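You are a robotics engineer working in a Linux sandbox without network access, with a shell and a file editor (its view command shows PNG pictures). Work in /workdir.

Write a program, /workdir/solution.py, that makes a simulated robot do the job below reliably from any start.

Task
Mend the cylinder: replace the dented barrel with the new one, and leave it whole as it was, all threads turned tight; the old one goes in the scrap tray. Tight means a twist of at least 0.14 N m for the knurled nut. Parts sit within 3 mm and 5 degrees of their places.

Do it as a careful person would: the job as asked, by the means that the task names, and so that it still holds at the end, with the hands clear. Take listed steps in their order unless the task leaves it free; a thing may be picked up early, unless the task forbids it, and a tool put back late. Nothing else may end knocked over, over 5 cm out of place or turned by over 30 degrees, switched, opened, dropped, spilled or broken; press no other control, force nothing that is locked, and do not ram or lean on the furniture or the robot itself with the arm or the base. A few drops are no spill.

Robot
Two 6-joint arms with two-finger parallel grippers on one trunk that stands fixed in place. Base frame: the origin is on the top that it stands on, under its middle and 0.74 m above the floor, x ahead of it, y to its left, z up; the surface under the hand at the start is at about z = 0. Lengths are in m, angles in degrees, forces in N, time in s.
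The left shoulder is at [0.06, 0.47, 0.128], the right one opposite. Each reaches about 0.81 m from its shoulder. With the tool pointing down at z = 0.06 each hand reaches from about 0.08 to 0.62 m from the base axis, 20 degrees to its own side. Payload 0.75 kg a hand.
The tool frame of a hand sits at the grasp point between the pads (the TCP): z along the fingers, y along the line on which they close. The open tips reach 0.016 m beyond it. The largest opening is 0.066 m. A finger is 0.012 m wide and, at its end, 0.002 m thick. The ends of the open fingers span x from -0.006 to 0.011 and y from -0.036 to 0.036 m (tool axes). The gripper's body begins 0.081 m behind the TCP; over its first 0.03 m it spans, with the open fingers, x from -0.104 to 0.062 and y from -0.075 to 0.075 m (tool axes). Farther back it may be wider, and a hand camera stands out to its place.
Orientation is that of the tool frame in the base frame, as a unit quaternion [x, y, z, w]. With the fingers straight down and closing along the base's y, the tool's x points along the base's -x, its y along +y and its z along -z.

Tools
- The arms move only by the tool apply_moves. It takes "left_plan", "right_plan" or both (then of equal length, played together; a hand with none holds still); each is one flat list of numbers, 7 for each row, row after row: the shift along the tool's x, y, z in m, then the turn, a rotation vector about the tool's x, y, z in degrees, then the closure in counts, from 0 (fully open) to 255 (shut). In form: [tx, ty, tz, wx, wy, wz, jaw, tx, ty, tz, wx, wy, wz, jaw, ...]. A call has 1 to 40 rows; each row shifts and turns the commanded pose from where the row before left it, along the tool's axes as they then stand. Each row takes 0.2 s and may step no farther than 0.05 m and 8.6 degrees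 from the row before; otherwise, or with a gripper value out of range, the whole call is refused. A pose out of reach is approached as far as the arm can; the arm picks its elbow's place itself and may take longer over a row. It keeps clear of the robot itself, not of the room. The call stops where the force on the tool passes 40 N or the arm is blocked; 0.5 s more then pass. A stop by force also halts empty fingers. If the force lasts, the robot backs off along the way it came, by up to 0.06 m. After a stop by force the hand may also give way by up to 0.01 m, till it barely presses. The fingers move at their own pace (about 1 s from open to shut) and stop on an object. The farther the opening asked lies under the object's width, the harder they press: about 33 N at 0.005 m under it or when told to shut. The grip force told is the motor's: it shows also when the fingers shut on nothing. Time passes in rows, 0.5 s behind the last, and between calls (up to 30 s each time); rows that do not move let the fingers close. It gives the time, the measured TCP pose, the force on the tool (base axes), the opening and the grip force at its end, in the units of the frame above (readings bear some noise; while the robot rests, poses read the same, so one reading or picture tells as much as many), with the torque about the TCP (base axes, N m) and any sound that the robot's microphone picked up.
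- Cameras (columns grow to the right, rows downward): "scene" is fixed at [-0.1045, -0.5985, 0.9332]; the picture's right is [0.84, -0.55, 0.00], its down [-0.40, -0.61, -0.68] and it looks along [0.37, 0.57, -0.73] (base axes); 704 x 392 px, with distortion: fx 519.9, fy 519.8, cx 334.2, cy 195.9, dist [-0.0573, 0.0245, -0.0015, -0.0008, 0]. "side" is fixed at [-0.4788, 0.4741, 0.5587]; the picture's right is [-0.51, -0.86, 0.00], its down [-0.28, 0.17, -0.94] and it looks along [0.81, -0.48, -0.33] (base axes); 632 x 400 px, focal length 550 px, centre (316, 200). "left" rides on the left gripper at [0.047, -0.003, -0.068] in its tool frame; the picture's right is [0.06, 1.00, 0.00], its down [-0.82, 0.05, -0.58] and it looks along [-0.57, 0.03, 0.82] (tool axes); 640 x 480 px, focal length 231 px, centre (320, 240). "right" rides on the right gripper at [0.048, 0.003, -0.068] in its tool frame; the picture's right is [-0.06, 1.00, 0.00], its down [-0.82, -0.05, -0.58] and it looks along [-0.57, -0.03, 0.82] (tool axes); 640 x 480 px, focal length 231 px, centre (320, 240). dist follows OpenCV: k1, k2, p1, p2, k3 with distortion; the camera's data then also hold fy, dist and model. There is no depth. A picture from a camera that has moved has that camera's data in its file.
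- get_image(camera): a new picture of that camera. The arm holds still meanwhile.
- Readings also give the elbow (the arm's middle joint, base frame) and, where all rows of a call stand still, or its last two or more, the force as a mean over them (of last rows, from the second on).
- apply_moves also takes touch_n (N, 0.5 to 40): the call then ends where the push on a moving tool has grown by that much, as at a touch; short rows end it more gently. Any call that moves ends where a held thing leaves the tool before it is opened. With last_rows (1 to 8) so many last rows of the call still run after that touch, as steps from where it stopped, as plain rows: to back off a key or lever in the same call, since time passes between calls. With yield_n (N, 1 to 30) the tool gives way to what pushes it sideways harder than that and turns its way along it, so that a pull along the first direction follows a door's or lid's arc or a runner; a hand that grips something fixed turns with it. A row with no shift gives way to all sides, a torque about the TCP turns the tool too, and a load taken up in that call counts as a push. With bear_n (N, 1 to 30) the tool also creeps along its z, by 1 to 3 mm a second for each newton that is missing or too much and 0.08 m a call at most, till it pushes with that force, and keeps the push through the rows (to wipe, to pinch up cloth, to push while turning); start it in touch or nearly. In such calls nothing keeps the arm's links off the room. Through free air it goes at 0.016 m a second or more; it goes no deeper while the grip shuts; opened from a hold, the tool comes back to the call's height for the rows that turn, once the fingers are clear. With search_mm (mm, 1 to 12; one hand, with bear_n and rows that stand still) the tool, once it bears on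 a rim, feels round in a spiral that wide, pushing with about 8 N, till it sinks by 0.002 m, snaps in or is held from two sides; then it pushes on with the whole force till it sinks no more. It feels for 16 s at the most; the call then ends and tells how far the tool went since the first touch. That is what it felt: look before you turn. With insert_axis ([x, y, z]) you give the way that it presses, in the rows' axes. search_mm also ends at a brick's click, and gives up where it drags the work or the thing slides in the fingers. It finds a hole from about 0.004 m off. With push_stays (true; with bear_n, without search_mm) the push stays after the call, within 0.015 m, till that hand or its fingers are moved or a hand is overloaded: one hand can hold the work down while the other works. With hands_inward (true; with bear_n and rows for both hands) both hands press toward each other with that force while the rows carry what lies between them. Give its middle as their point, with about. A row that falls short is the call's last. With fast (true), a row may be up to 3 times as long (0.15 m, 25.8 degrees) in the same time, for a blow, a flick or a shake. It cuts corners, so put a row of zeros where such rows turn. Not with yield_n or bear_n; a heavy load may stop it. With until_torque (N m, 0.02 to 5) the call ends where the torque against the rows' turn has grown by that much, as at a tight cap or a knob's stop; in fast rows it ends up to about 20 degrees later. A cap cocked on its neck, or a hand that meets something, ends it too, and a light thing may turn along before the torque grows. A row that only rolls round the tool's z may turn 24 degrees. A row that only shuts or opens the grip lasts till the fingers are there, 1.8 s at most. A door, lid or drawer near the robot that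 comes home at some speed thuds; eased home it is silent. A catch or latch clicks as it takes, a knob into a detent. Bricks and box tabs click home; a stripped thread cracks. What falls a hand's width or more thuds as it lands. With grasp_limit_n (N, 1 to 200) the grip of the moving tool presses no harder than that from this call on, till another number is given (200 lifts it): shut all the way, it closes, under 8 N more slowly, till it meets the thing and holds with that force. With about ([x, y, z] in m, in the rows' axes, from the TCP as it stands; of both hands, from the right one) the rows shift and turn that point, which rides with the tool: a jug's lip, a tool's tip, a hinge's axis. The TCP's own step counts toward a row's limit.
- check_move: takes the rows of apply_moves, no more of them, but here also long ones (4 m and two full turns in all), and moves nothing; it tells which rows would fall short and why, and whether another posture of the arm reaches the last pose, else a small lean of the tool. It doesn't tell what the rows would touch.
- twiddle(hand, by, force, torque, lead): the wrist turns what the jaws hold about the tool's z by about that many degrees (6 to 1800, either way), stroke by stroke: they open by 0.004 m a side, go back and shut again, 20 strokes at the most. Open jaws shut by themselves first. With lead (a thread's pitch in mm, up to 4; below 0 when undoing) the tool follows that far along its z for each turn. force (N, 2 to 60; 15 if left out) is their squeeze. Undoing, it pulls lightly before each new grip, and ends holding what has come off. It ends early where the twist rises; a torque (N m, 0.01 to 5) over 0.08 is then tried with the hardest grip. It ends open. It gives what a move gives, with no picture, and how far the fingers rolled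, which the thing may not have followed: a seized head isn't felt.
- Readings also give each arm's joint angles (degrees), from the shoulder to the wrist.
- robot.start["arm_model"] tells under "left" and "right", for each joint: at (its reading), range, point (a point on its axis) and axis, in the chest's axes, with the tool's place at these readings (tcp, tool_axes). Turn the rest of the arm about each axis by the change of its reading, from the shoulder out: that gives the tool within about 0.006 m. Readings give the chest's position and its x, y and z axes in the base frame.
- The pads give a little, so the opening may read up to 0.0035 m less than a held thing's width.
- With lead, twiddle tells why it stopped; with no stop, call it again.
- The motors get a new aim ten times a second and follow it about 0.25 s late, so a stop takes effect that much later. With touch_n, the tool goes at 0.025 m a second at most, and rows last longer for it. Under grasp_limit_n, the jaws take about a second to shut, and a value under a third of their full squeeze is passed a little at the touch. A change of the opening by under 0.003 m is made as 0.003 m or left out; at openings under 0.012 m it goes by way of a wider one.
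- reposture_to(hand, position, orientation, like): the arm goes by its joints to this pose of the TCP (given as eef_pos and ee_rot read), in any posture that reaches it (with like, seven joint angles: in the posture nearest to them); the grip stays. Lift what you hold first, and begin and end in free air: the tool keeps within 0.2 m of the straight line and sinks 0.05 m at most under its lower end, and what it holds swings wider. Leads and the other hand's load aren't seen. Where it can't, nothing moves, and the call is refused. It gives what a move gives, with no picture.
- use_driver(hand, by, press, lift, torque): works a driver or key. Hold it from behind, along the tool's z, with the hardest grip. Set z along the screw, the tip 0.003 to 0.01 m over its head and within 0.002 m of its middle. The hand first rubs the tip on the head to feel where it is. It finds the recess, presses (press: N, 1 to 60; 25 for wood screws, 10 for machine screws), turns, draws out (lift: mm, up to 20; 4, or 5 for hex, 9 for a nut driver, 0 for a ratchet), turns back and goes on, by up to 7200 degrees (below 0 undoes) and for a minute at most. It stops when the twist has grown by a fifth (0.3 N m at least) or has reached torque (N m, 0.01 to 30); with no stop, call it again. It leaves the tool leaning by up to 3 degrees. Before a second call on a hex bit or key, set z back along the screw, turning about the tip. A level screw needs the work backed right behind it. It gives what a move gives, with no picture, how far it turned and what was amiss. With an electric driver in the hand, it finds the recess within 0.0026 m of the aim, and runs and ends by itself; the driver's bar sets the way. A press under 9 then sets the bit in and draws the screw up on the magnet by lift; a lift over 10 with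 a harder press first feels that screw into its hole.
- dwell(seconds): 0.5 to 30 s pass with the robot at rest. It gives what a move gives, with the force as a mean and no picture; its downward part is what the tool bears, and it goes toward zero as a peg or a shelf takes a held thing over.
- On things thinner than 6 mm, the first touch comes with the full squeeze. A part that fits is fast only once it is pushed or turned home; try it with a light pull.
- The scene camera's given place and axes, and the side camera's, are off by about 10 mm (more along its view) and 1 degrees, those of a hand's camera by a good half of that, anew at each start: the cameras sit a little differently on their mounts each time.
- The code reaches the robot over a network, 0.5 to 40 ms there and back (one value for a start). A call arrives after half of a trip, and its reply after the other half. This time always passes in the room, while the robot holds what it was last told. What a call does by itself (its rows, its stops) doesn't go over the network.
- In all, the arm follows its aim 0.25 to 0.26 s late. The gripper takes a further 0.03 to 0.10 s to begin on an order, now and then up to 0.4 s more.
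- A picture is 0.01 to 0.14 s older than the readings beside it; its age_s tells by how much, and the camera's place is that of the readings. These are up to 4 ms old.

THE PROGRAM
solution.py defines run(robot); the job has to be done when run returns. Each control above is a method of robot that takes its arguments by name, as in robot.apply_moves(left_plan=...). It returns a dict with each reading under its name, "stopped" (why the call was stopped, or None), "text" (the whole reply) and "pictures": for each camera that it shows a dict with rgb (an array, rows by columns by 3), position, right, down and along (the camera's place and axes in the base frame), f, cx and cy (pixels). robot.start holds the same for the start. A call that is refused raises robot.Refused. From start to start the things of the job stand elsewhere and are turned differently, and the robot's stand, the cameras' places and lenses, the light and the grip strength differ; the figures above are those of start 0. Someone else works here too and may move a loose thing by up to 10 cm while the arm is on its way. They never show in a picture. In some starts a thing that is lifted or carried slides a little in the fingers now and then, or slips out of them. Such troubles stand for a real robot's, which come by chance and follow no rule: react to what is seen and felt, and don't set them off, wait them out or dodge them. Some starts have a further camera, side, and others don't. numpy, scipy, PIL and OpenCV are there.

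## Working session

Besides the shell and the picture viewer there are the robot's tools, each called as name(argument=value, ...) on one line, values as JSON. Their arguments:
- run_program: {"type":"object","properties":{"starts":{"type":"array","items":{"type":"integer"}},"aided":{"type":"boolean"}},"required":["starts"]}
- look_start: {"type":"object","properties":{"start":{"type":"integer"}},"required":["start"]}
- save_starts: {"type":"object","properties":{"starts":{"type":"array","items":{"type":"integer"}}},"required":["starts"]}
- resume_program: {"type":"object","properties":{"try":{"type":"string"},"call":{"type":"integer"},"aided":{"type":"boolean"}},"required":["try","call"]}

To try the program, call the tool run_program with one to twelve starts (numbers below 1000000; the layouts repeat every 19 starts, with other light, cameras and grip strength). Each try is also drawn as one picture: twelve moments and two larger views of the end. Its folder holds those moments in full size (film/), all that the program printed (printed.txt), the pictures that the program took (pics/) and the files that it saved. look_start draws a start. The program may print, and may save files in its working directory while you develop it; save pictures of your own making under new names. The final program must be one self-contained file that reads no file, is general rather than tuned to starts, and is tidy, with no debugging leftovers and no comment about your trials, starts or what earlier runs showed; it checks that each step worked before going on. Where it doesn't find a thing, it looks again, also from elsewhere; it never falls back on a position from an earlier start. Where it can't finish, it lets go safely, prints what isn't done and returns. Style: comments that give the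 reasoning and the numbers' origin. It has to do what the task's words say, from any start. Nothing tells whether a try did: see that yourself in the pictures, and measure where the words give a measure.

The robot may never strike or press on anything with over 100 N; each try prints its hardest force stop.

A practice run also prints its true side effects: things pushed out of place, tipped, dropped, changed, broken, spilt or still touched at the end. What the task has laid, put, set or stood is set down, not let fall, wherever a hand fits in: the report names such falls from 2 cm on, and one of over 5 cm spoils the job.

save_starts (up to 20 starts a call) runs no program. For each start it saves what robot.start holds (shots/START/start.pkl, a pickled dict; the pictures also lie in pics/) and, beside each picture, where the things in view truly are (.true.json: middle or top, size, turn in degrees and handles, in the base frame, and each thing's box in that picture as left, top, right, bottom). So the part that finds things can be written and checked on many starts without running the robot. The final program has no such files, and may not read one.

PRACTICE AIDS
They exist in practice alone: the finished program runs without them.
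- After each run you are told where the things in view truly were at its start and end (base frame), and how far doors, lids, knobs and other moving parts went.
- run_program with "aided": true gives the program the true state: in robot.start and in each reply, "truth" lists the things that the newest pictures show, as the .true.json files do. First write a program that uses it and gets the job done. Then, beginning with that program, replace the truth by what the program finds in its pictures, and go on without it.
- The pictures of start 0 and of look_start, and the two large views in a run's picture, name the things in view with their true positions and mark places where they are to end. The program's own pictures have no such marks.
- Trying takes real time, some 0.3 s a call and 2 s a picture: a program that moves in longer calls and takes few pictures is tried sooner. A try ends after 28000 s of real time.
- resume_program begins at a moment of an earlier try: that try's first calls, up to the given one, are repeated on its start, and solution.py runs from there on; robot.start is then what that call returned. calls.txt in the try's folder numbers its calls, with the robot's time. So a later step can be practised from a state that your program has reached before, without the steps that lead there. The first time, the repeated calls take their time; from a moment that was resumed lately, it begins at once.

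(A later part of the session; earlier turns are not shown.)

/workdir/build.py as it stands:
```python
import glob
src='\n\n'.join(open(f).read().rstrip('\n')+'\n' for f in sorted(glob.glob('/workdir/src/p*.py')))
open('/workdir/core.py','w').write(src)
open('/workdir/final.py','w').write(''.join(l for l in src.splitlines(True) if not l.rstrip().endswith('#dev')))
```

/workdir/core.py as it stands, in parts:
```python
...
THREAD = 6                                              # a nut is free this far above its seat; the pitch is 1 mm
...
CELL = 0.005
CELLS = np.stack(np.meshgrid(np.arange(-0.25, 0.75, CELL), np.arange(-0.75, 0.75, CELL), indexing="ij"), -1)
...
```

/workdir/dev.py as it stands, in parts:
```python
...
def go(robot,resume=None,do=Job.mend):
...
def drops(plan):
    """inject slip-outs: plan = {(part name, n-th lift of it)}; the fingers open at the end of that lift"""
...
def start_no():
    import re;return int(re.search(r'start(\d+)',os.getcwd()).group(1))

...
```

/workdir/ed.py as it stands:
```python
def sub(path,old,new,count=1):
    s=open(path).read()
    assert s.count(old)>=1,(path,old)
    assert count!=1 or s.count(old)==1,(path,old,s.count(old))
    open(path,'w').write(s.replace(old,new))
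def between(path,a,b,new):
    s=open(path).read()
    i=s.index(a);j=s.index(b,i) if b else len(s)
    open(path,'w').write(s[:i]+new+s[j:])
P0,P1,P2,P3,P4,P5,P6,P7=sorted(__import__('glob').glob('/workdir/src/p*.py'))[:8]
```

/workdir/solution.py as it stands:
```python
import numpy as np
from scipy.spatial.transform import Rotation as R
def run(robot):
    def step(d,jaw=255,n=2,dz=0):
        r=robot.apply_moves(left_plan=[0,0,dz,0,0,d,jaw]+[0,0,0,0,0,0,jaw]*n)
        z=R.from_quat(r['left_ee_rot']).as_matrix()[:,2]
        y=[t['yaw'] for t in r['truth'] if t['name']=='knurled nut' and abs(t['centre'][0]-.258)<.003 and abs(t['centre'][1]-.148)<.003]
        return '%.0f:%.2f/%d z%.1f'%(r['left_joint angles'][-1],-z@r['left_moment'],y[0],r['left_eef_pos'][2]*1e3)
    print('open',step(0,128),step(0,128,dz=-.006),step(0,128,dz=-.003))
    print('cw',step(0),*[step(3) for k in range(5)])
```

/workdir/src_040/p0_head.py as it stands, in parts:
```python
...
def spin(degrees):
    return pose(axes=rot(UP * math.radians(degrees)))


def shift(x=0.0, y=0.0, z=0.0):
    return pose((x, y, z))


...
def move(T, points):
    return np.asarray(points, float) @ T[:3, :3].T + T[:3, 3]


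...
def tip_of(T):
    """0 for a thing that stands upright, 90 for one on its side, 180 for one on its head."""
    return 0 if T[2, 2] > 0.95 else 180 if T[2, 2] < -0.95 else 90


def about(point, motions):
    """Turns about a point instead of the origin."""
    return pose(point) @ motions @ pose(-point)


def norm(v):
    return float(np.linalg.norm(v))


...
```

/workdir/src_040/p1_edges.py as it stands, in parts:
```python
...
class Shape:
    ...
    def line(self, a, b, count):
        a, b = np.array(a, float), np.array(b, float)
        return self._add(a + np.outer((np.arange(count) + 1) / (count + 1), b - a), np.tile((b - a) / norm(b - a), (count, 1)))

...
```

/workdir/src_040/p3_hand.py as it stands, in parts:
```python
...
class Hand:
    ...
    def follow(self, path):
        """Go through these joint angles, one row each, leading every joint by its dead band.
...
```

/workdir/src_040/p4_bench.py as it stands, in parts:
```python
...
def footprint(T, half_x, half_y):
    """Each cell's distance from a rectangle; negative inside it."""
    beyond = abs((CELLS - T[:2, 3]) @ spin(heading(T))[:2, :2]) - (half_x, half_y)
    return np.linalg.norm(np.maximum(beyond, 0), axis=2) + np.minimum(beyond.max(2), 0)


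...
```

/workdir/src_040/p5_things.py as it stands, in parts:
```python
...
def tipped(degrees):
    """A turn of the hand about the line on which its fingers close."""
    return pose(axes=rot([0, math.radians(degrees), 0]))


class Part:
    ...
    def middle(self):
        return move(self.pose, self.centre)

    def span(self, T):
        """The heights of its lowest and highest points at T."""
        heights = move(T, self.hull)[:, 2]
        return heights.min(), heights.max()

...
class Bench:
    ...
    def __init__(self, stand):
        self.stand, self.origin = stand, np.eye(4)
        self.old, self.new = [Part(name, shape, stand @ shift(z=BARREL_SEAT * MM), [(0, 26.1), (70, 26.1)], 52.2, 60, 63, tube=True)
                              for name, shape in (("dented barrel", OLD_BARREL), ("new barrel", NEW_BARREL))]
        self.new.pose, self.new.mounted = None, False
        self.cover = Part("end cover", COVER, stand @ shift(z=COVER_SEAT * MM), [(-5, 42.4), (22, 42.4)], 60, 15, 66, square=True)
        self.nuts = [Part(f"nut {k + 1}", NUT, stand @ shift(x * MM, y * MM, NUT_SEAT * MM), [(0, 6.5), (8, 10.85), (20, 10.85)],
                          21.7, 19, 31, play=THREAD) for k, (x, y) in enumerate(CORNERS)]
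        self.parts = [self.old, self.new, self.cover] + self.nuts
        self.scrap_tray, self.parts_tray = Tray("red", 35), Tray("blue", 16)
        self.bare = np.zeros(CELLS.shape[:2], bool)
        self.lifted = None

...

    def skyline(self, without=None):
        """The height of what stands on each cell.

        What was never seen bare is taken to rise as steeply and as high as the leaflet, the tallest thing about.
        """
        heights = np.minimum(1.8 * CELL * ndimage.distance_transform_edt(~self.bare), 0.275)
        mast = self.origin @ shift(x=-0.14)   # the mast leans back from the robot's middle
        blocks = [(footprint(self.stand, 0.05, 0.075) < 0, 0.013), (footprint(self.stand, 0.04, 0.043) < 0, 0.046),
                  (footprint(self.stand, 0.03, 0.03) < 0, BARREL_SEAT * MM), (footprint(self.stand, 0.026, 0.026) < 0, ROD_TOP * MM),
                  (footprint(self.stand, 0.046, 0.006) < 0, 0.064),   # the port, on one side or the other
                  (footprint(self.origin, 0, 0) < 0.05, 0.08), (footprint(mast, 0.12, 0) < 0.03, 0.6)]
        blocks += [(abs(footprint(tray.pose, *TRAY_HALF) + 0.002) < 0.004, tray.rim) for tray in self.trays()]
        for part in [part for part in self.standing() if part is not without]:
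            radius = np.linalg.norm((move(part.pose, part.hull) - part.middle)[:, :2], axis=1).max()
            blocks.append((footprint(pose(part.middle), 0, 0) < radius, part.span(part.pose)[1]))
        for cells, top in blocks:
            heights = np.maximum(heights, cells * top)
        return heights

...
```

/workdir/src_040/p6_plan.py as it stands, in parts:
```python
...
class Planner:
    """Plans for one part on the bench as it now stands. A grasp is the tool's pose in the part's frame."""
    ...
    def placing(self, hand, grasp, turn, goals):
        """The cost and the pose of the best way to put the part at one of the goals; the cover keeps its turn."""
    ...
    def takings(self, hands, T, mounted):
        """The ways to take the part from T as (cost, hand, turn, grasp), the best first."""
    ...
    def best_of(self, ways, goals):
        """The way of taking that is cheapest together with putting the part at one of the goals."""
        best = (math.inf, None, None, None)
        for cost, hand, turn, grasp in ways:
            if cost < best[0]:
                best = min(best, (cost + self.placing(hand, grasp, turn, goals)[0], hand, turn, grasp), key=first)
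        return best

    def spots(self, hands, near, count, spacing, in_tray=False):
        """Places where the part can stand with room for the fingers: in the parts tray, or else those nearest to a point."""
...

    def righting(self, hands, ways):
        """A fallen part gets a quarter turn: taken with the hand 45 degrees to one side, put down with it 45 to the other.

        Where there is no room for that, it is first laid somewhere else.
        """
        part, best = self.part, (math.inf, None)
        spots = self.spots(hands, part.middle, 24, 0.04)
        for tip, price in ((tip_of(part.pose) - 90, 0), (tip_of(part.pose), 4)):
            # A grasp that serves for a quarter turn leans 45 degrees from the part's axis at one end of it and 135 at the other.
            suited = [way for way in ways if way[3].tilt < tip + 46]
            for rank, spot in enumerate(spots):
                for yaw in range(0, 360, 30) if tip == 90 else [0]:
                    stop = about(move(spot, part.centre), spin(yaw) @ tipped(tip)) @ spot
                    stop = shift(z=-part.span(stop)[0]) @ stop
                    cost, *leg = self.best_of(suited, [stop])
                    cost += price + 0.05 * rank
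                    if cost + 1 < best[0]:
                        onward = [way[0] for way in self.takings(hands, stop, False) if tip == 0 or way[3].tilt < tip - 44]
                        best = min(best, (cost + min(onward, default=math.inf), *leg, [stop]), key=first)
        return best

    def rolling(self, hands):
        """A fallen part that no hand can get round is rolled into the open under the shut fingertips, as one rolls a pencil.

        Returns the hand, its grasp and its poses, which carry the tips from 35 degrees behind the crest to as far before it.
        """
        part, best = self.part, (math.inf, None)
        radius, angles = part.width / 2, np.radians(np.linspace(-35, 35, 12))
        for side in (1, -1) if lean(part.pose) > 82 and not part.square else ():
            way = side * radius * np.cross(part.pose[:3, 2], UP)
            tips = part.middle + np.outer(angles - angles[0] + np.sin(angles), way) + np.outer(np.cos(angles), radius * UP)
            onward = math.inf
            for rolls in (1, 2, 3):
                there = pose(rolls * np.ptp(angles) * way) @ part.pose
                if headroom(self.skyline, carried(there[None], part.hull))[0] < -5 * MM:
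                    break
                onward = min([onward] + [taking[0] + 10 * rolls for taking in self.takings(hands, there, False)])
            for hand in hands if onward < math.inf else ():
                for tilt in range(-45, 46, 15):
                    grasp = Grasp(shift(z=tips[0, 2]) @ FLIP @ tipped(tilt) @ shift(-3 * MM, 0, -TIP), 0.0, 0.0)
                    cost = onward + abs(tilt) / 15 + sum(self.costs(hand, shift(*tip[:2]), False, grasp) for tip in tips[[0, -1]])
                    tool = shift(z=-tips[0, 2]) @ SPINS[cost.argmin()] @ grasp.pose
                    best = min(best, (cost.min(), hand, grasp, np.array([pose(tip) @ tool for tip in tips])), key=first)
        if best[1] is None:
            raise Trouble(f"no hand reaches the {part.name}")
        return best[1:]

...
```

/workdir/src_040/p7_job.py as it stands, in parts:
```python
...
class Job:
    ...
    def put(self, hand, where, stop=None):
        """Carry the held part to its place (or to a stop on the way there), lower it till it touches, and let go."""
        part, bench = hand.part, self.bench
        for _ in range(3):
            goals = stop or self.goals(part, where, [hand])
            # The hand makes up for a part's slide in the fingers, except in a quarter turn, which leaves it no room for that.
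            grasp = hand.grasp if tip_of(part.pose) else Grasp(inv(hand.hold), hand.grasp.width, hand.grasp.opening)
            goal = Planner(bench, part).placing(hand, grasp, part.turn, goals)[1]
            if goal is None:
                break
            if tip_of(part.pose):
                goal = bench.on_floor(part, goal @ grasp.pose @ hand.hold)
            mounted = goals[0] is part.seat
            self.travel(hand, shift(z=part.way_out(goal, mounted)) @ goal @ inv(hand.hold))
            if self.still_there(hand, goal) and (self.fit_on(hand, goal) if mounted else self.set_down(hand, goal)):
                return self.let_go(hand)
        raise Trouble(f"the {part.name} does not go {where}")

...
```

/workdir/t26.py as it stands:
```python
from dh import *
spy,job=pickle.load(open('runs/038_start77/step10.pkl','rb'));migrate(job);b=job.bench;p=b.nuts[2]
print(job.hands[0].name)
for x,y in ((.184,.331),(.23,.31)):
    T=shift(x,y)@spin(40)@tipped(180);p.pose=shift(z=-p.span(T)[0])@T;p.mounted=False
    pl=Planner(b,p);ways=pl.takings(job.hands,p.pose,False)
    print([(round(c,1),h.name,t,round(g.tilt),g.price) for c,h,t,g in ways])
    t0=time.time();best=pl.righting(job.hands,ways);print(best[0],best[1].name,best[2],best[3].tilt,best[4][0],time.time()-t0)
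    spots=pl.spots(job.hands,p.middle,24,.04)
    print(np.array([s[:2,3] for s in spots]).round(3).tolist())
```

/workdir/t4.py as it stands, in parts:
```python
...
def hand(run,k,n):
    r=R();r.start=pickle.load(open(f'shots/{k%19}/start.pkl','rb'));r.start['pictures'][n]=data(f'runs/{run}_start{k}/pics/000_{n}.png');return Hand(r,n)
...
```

View /workdir/v/m2.png

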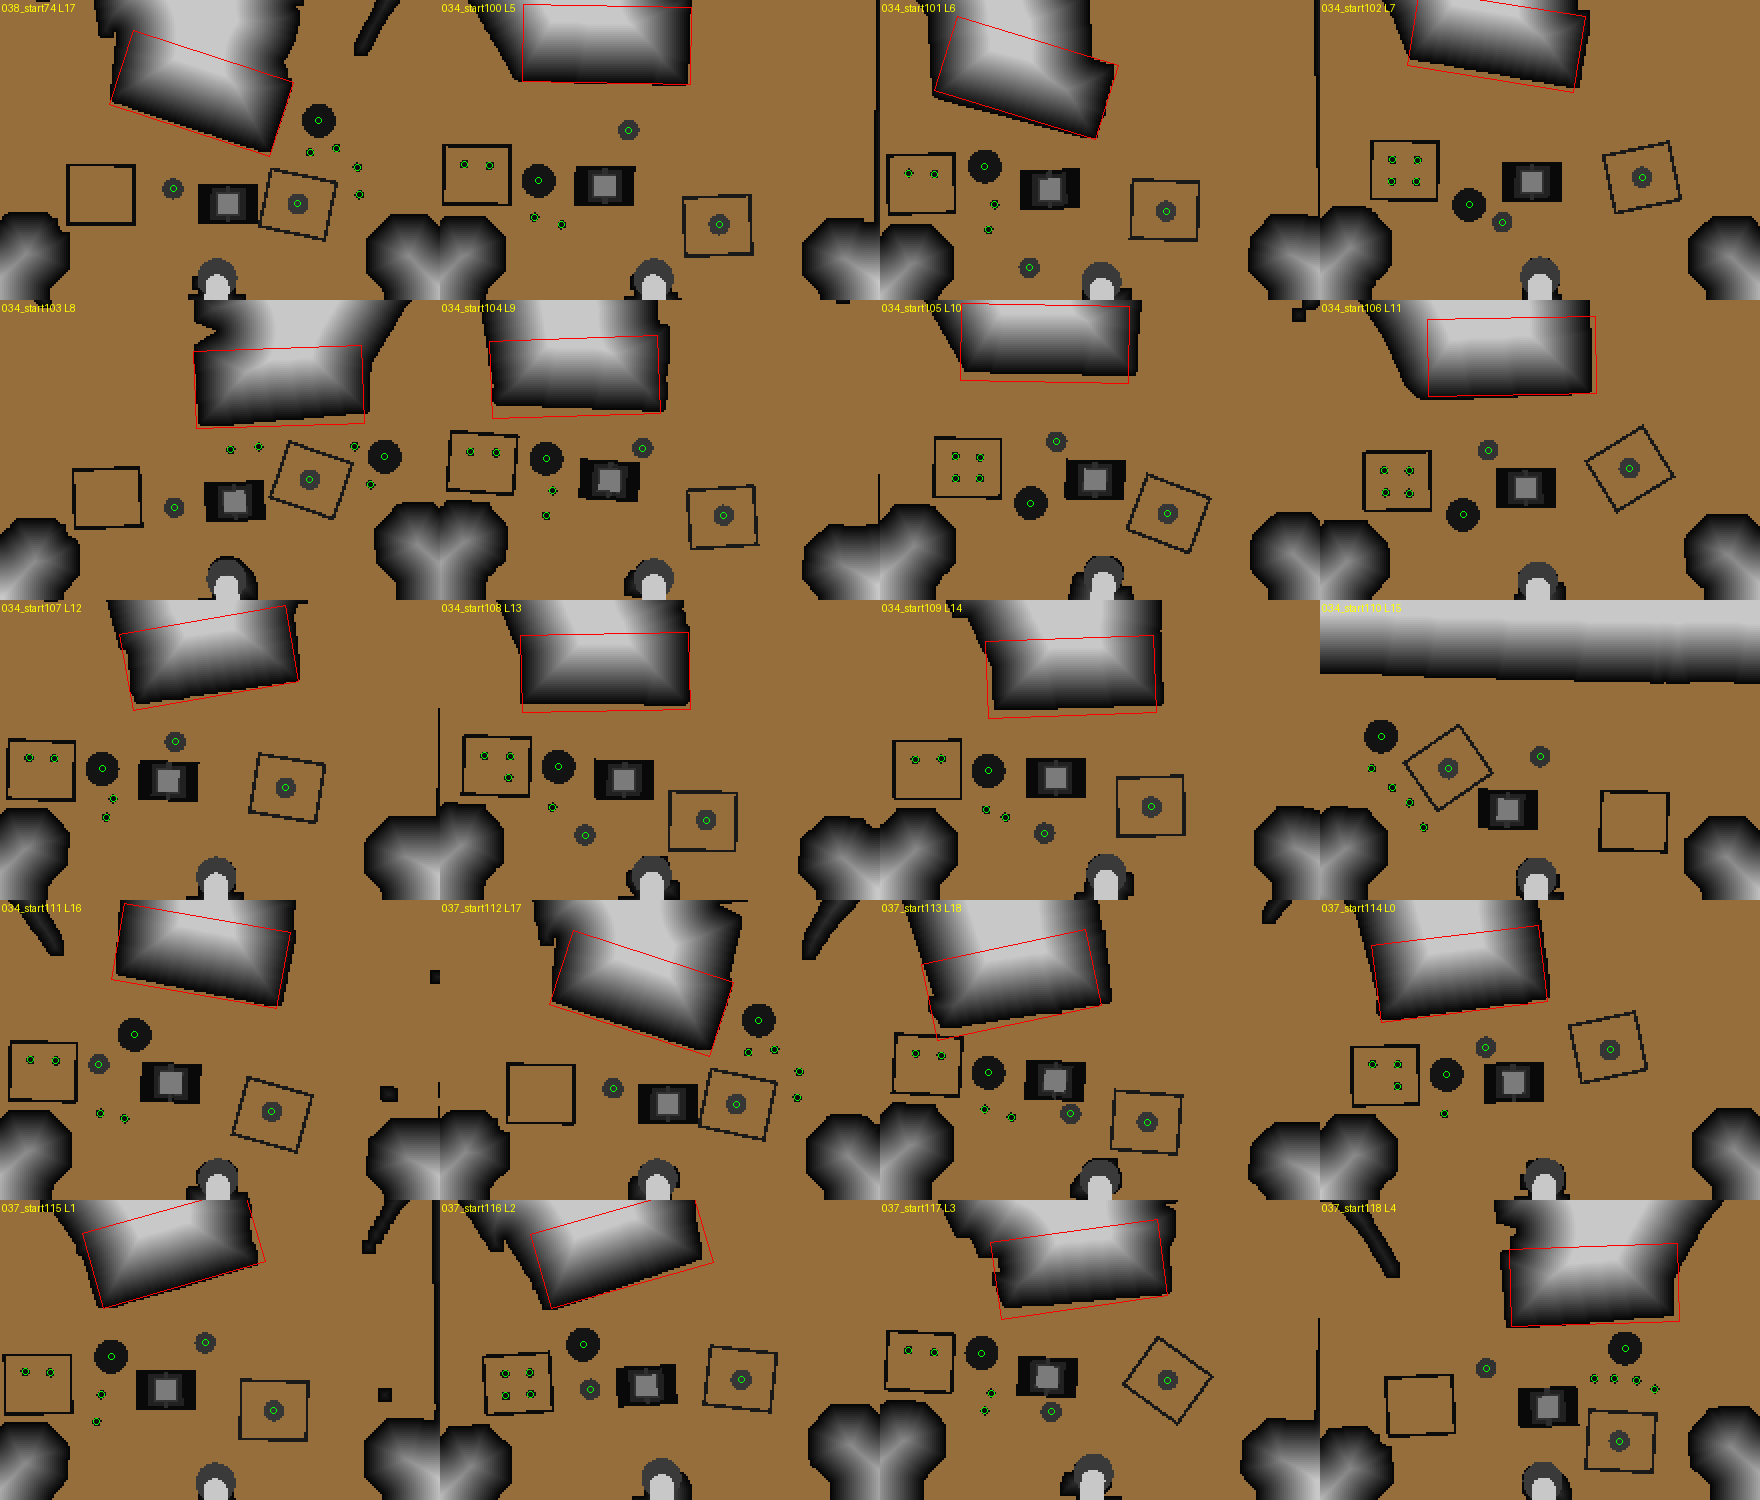

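View /workdir/v/m.png

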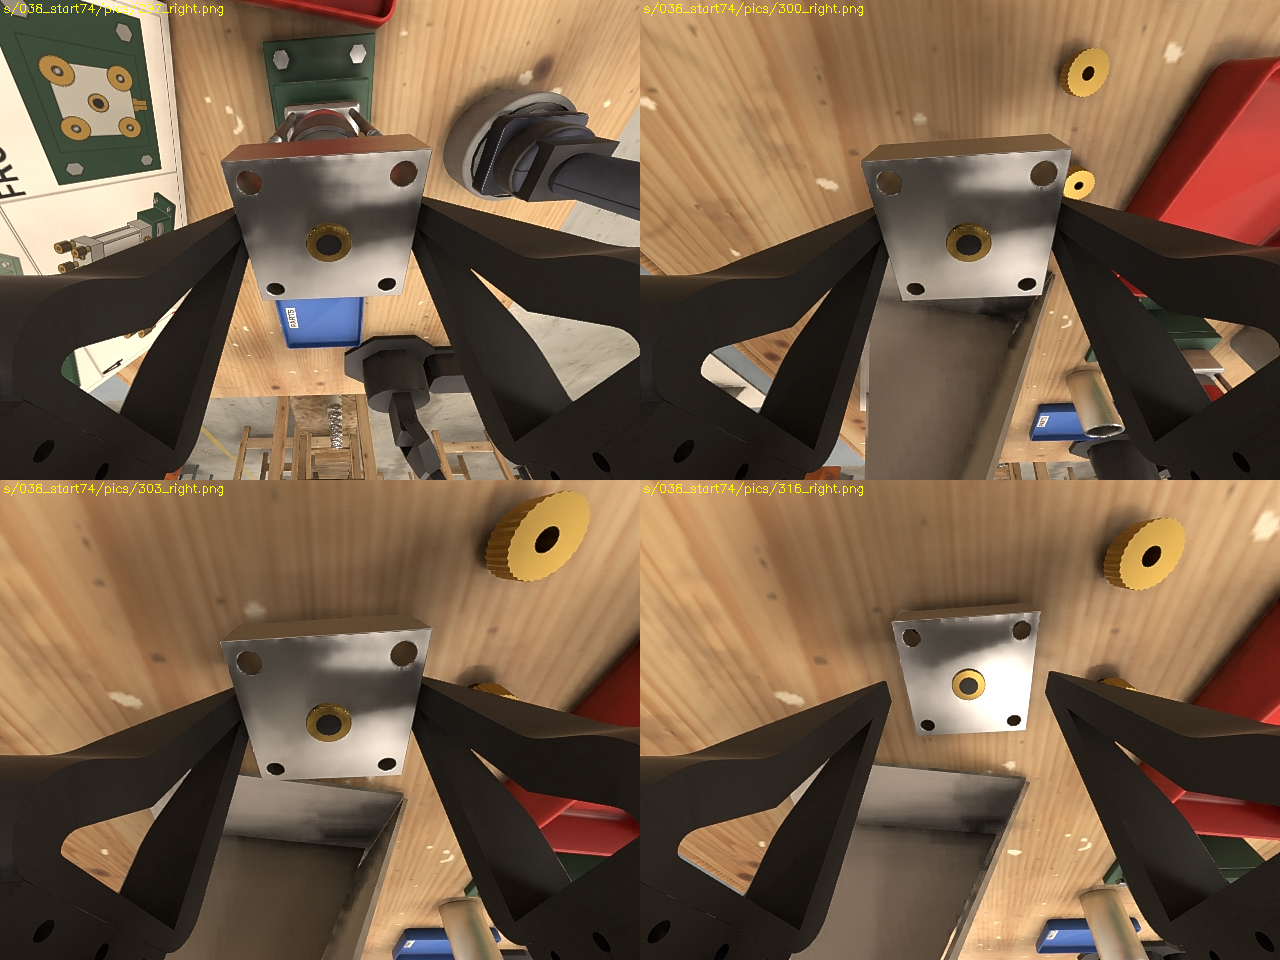

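```bash
cd /workdir; cat > /tmp/e.py <<'E'
from ed import *
sub(P5,"21.7, 19, 31, play=THREAD","21.7, 20.5, 31, play=THREAD")
sub(P5,'''    def skyline(self, without=None):
        """The height of what stands on each cell.

        What was never seen bare is taken to rise as steeply and as high as the leaflet, the tallest thing about.
        """
        heights = np.minimum(1.8 * CELL * ndimage.distance_transform_edt(~self.bare), 0.275)
        mast''','''    def unknown(self):
        """What was never seen bare is taken to rise as steeply and as high as the leaflet, the tallest thing about.

        That faces the robot within 20 degrees and keeps its height right up to its ends, so what lies ahead is drawn out sideways.
        """
        ahead = (~self.bare & (CELLS[..., 0] > 0.25)).astype(np.uint8)
        bars = [cv2.line(np.zeros((61, 61), np.uint8), (0, 30 - k), (60, 30 + k), 1) for k in range(-10, 11, 5)]
        depth = np.min([ndimage.distance_transform_edt(~self.bare | (cv2.dilate(ahead, bar) > 0)) for bar in bars], axis=0)
        return np.minimum(1.8 * CELL * depth, 0.275) * ~self.bare

    def skyline(self, without=None):
        """The height of what stands on each cell."""
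        heights = self.unknown()
        mast''')
between(P6,"    def righting(self, hands, ways):","    def rolling(self, hands):",'''    def laying(self, hands, ways, tip):
        """The best way to put the part down nearby at this tip, counting the grasp that has to follow."""
        part, best = self.part, (math.inf, None)
        for rank, spot in enumerate(self.spots(hands, part.middle, 24, 0.04)):
            if tip == tip_of(part.pose) and norm(spot[:2, 3] - part.middle[:2]) < 0.03:
                continue
            for yaw in range(0, 360, 30) if tip == 90 else [0]:
                stop = about(move(spot, part.centre), spin(yaw) @ tipped(tip)) @ spot
                stop = shift(z=-part.span(stop)[0]) @ stop
                cost, *leg = self.best_of(ways, [stop])
                cost += 0.05 * rank
                if cost + 1 < best[0]:
                    onward = [way[0] for way in self.takings(hands, stop, False) if tip == 0 or way[3].tilt < tip - 44]
                    best = min(best, (cost + min(onward, default=math.inf), *leg, [stop]), key=first)
        return best

    def righting(self, hands, ways):
        """A fallen part gets a quarter turn: taken with the hand 45 degrees to one side, put down with it 45 to the other.

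        Where there is no room to take it like that, it is first laid somewhere else.
        """
        tip = tip_of(self.part.pose)
        suited = [way for way in ways if way[3].tilt < tip - 44]
        turned, moved_first = self.laying(hands, suited, tip - 90), self.laying(hands, ways, tip)
        return moved_first if turned[1] is None or moved_first[0] + 2 < suited[0][0] else turned

''')
sub(P7,'''            goal = Planner(bench, part).placing(hand, grasp, part.turn, goals)[1]
            if goal is None:
                break
''','''            planner = Planner(bench, part)
            goal = planner.placing(hand, grasp, part.turn, goals)[1]
            # A part that sits deep in the fingers leaves their tips no room; they may then touch down just before it.
            goal = planner.placing(hand, hand.grasp, part.turn, goals)[1] if goal is None else goal
            if goal is None:
                break
''')
E
python3 /tmp/e.py; python3 build.py; python3 t26.py | grep -v "^\[\[0\."; python3 t28.py 038_start74 $(cd runs; ls -d 034_start* ) 037_start112 037_start113 037_start114 037_start115 037_start116 037_start117 037_start118; cat ed.py
```

```text
left
[(np.float64(1.6), 'left', np.int64(126), 180, 1.05), (np.float64(1.6), 'left', np.int64(126), 180, 1.05), (np.float64(1.8), 'left', np.int64(120), 165, 1.3833333333333333), (np.float64(2.7), 'left', np.int64(318), 165, 1.3833333333333333), (np.float64(3.0), 'left', np.int64(87), 150, 1.7166666666666668), (np.float64(3.8), 'left', np.int64(141), 150, 1.7166666666666668), (np.float64(4.9), 'left', np.int64(81), 135, 2.05), (np.float64(12.8), 'left', np.int64(144), 135, 2.05)]
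12.509565407664413 left 81 135.0 [[-0.0075 -0.866   0.5     0.385 ]
 [ 0.0043  0.5     0.866   0.3513]
 [-1.      0.0087  0.      0.0108]
 [ 0.      0.      0.      1.    ]] 5.087770462036133
[(np.float64(1.1), 'left', np.int64(93), 180, 1.05), (np.float64(1.1), 'left', np.int64(93), 180, 1.05), (np.float64(1.4), 'left', np.int64(84), 165, 1.3833333333333333), (np.float64(1.6), 'left', np.int64(102), 165, 1.3833333333333333), (np.float64(1.7), 'left', np.int64(75), 150, 1.7166666666666668), (np.float64(2.8), 'left', np.int64(27), 150, 1.7166666666666668), (np.float64(3.6), 'left', np.int64(66), 135, 2.05), (np.float64(5.8), 'left', np.int64(6), 135, 2.05)]
11.2714753095308 left 66 135.0 [[ 0.0075  0.866  -0.5     0.4   ]
 [-0.0043 -0.5    -0.866   0.3637]
 [-1.      0.0087  0.      0.0108]
 [ 0.      0.      0.      1.    ]] 5.113253116607666
def sub(path,old,new,count=1):
    s=open(path).read()
    assert s.count(old)>=1,(path,old)
    assert count!=1 or s.count(old)==1,(path,old,s.count(old))
    open(path,'w').write(s.replace(old,new))
def between(path,a,b,new):
    s=open(path).read()
    i=s.index(a);j=s.index(b,i) if b else len(s)
    open(path,'w').write(s[:i]+new+s[j:])
P0,P1,P2,P3,P4,P5,P6,P7=sorted(__import__('glob').glob('/workdir/src/p*.py'))[:8]
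```

View /workdir/v/m2.png

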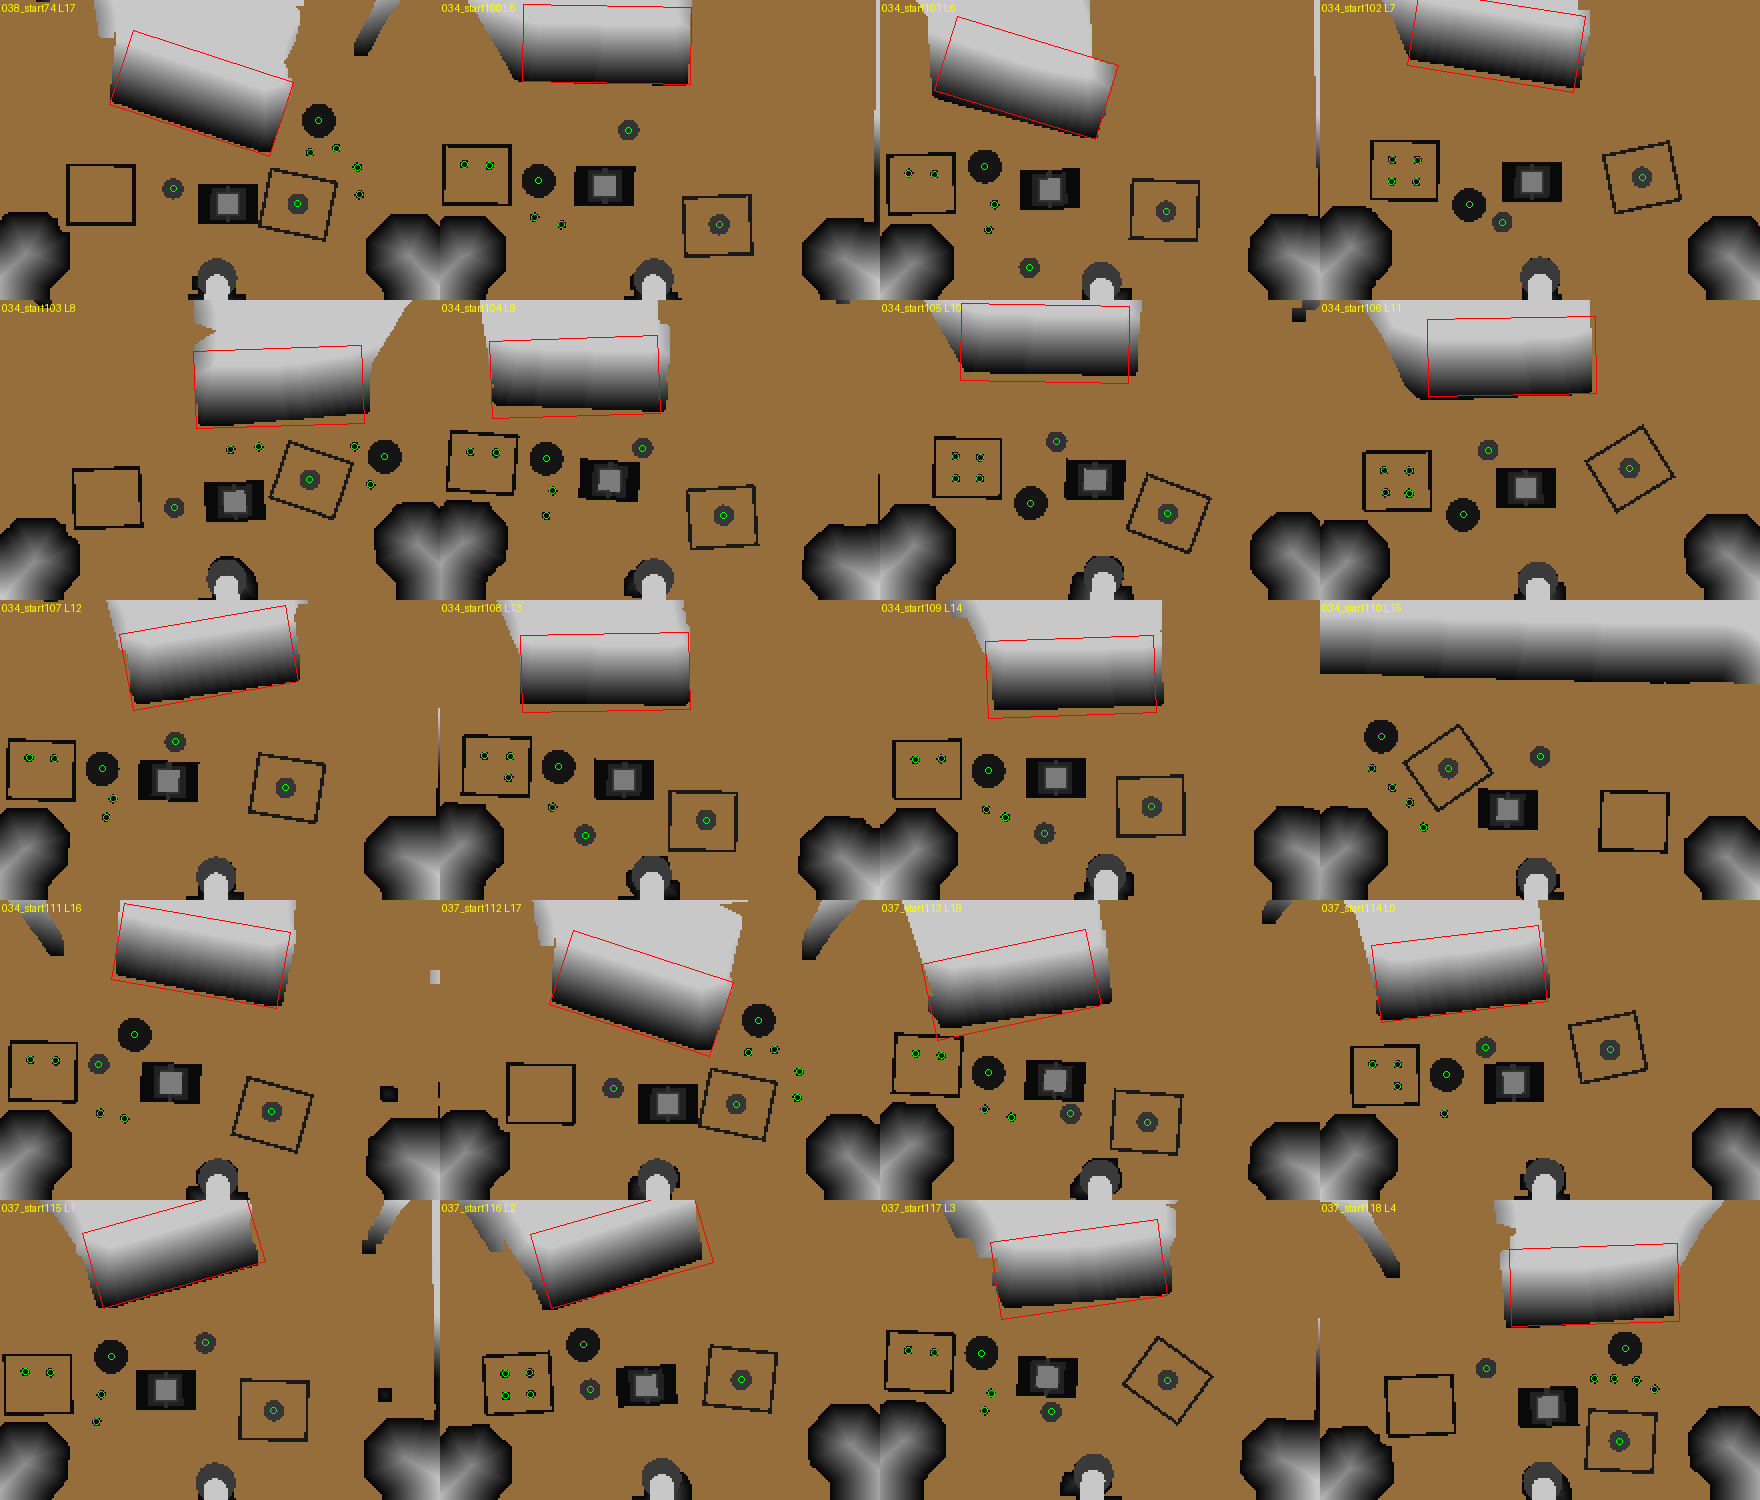

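```bash
cd /workdir; cat > /tmp/e.py <<'E'
from ed import *
sub(P5,"ahead = (~self.bare & (CELLS[..., 0] > 0.25)).astype(np.uint8)","ahead = (~self.bare & (footprint(self.origin @ shift(x=0.55), 0.3, 0.45) < 0)).astype(np.uint8)")
E
python3 /tmp/e.py; python3 build.py; cat fakeall.py; time python3 fakeall.py 2>&1 | tail -40
```

```text
import glob,re,subprocess,sys,os
best={}
for p in sorted(glob.glob('runs/0*_start*/step0.pkl')):
    best[int(re.search(r'start(\d+)',p).group(1))%19]=p
print(sorted(best))
for k in ([int(a) for a in sys.argv[1:]] or sorted(best)):
    r=subprocess.run(['python3','fake.py',best[k]],capture_output=True,text=True)
    log=open('/tmp/fk/log.txt').read().split('\n')
    takes=[' '.join(l.split()[3:]).split('(')[0] for l in log if ' TAKE' in l and 'barrel' in l]
    print(k,best[k],(r.stdout+r.stderr[-300:]).strip().replace('\n',' | ')[-300:],takes,flush=True)
[0, 1, 2, 3, 4, 5, 6, 7, 8, 9, 10, 11, 12, 13, 14, 15, 16, 17, 18]
0 runs/038_start57/step0.pkl done 493 906.9000000000517 ['dented barrel right turn 90 tilt 35 ', 'new barrel left turn 357 tilt 0 ']
1 runs/038_start77/step0.pkl done 501 923.7000000000561 ['dented barrel left turn 270 tilt 35 ', 'new barrel left turn 303 tilt 6 ']
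2 runs/038_start59/step0.pkl done 500 945.6000000000595 ['dented barrel right turn 90 tilt 15 ', 'new barrel left turn 309 tilt 6 ']
3 runs/038_start60/step0.pkl done 525 957.1000000000605 ['dented barrel left turn 270 tilt 35 ', 'new barrel left turn 213 tilt 6 WALL ', 'new barrel left turn 216 tilt 0 ']
4 runs/037_start118/step0.pkl done 508 961.8000000000629 ['dented barrel right turn 90 tilt 15 ', 'new barrel left turn 306 tilt 15 ']
5 runs/037_start119/step0.pkl done 502 927.0000000000563 ['dented barrel left turn 0 tilt 45 ', 'new barrel left turn 309 tilt 0 ']
6 runs/038_start63/step0.pkl done 497 910.700000000053 ['dented barrel left turn 270 tilt 35 ', 'new barrel left turn 9 tilt 25 ']
7 runs/038_start64/step0.pkl done 496 923.0000000000548 ['dented barrel right turn 90 tilt 25 ', 'new barrel left turn 258 tilt 15 ']
8 runs/037_start122/step0.pkl done 496 925.8000000000555 ['dented barrel right turn 90 tilt 6 ', 'new barrel left turn 291 tilt 15 ']
9 runs/034_start104/step0.pkl done 491 887.500000000049 ['dented barrel left turn 270 tilt 35 ', 'new barrel left turn 282 tilt 0 ']
10 runs/034_start105/step0.pkl done 493 913.9000000000531 ['dented barrel right turn 90 tilt 25 ', 'new barrel left turn 297 tilt 10 ']
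11 runs/034_start106/step0.pkl done 493 914.1000000000531 ['dented barrel right turn 90 tilt 15 ', 'new barrel left turn 291 tilt 10 ']
12 runs/038_start69/step0.pkl done 500 923.600000000056 ['dented barrel left turn 270 tilt 35 ', 'new barrel left turn 327 tilt 15 ']
13 runs/038_start70/step0.pkl done 493 896.9000000000505 ['dented barrel left turn 270 tilt 35 ', 'new barrel left turn 243 tilt 15 ']
14 runs/038_start71/step0.pkl done 503 926.7000000000564 ['dented barrel left turn 270 tilt 25 ', 'new barrel left turn 213 tilt 15 ']
15 runs/038_start72/step0.pkl done 493 910.5000000000528 ['dented barrel left turn 270 tilt 0 ', 'new barrel left turn 297 tilt 6 ']
16 runs/034_start111/step0.pkl done 499 918.7000000000547 ['dented barrel left turn 270 tilt 35 ', 'new barrel left turn 324 tilt 0 ']
17 runs/038_start74/step0.pkl done 506 960.800000000062 ['dented barrel right turn 90 tilt 0 ', 'new barrel left turn 294 tilt 15 ']
18 runs/038_start75/step0.pkl done 492 888.4000000000491 ['dented barrel left turn 270 tilt 25 ', 'new barrel left turn 237 tilt 0 ']
real	5m47.680s
user	5m39.942s
sys	0m3.185s
```

```bash
cd /workdir; cat > /tmp/sol_drop2.py <<'E'
import sys; sys.path.insert(0,'/workdir')
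import dev
C,O,N='end cover','dented barrel','new barrel'
def n(*a): return {('nut %d'%(k//10),k%10) for k in a}
PLAN={77:n(12,22,32,42),72:n(21,42,12),70:n(42)|{(N,1)},74:n(12,32)|{(N,1)},130:n(12,22,32),131:n(32,42),132:n(22,42),133:n(11,32,42),134:n(12)|{(C,2)},137:n(12,22,32),141:n(22,32),135:{(O,1)}|n(42)}
def run(robot):
    dev.drops(PLAN[dev.start_no()])
    dev.go(robot,do=dev.mend_verify)
E
cp /tmp/sol_drop2.py solution.py
```

```text
(no output)
```

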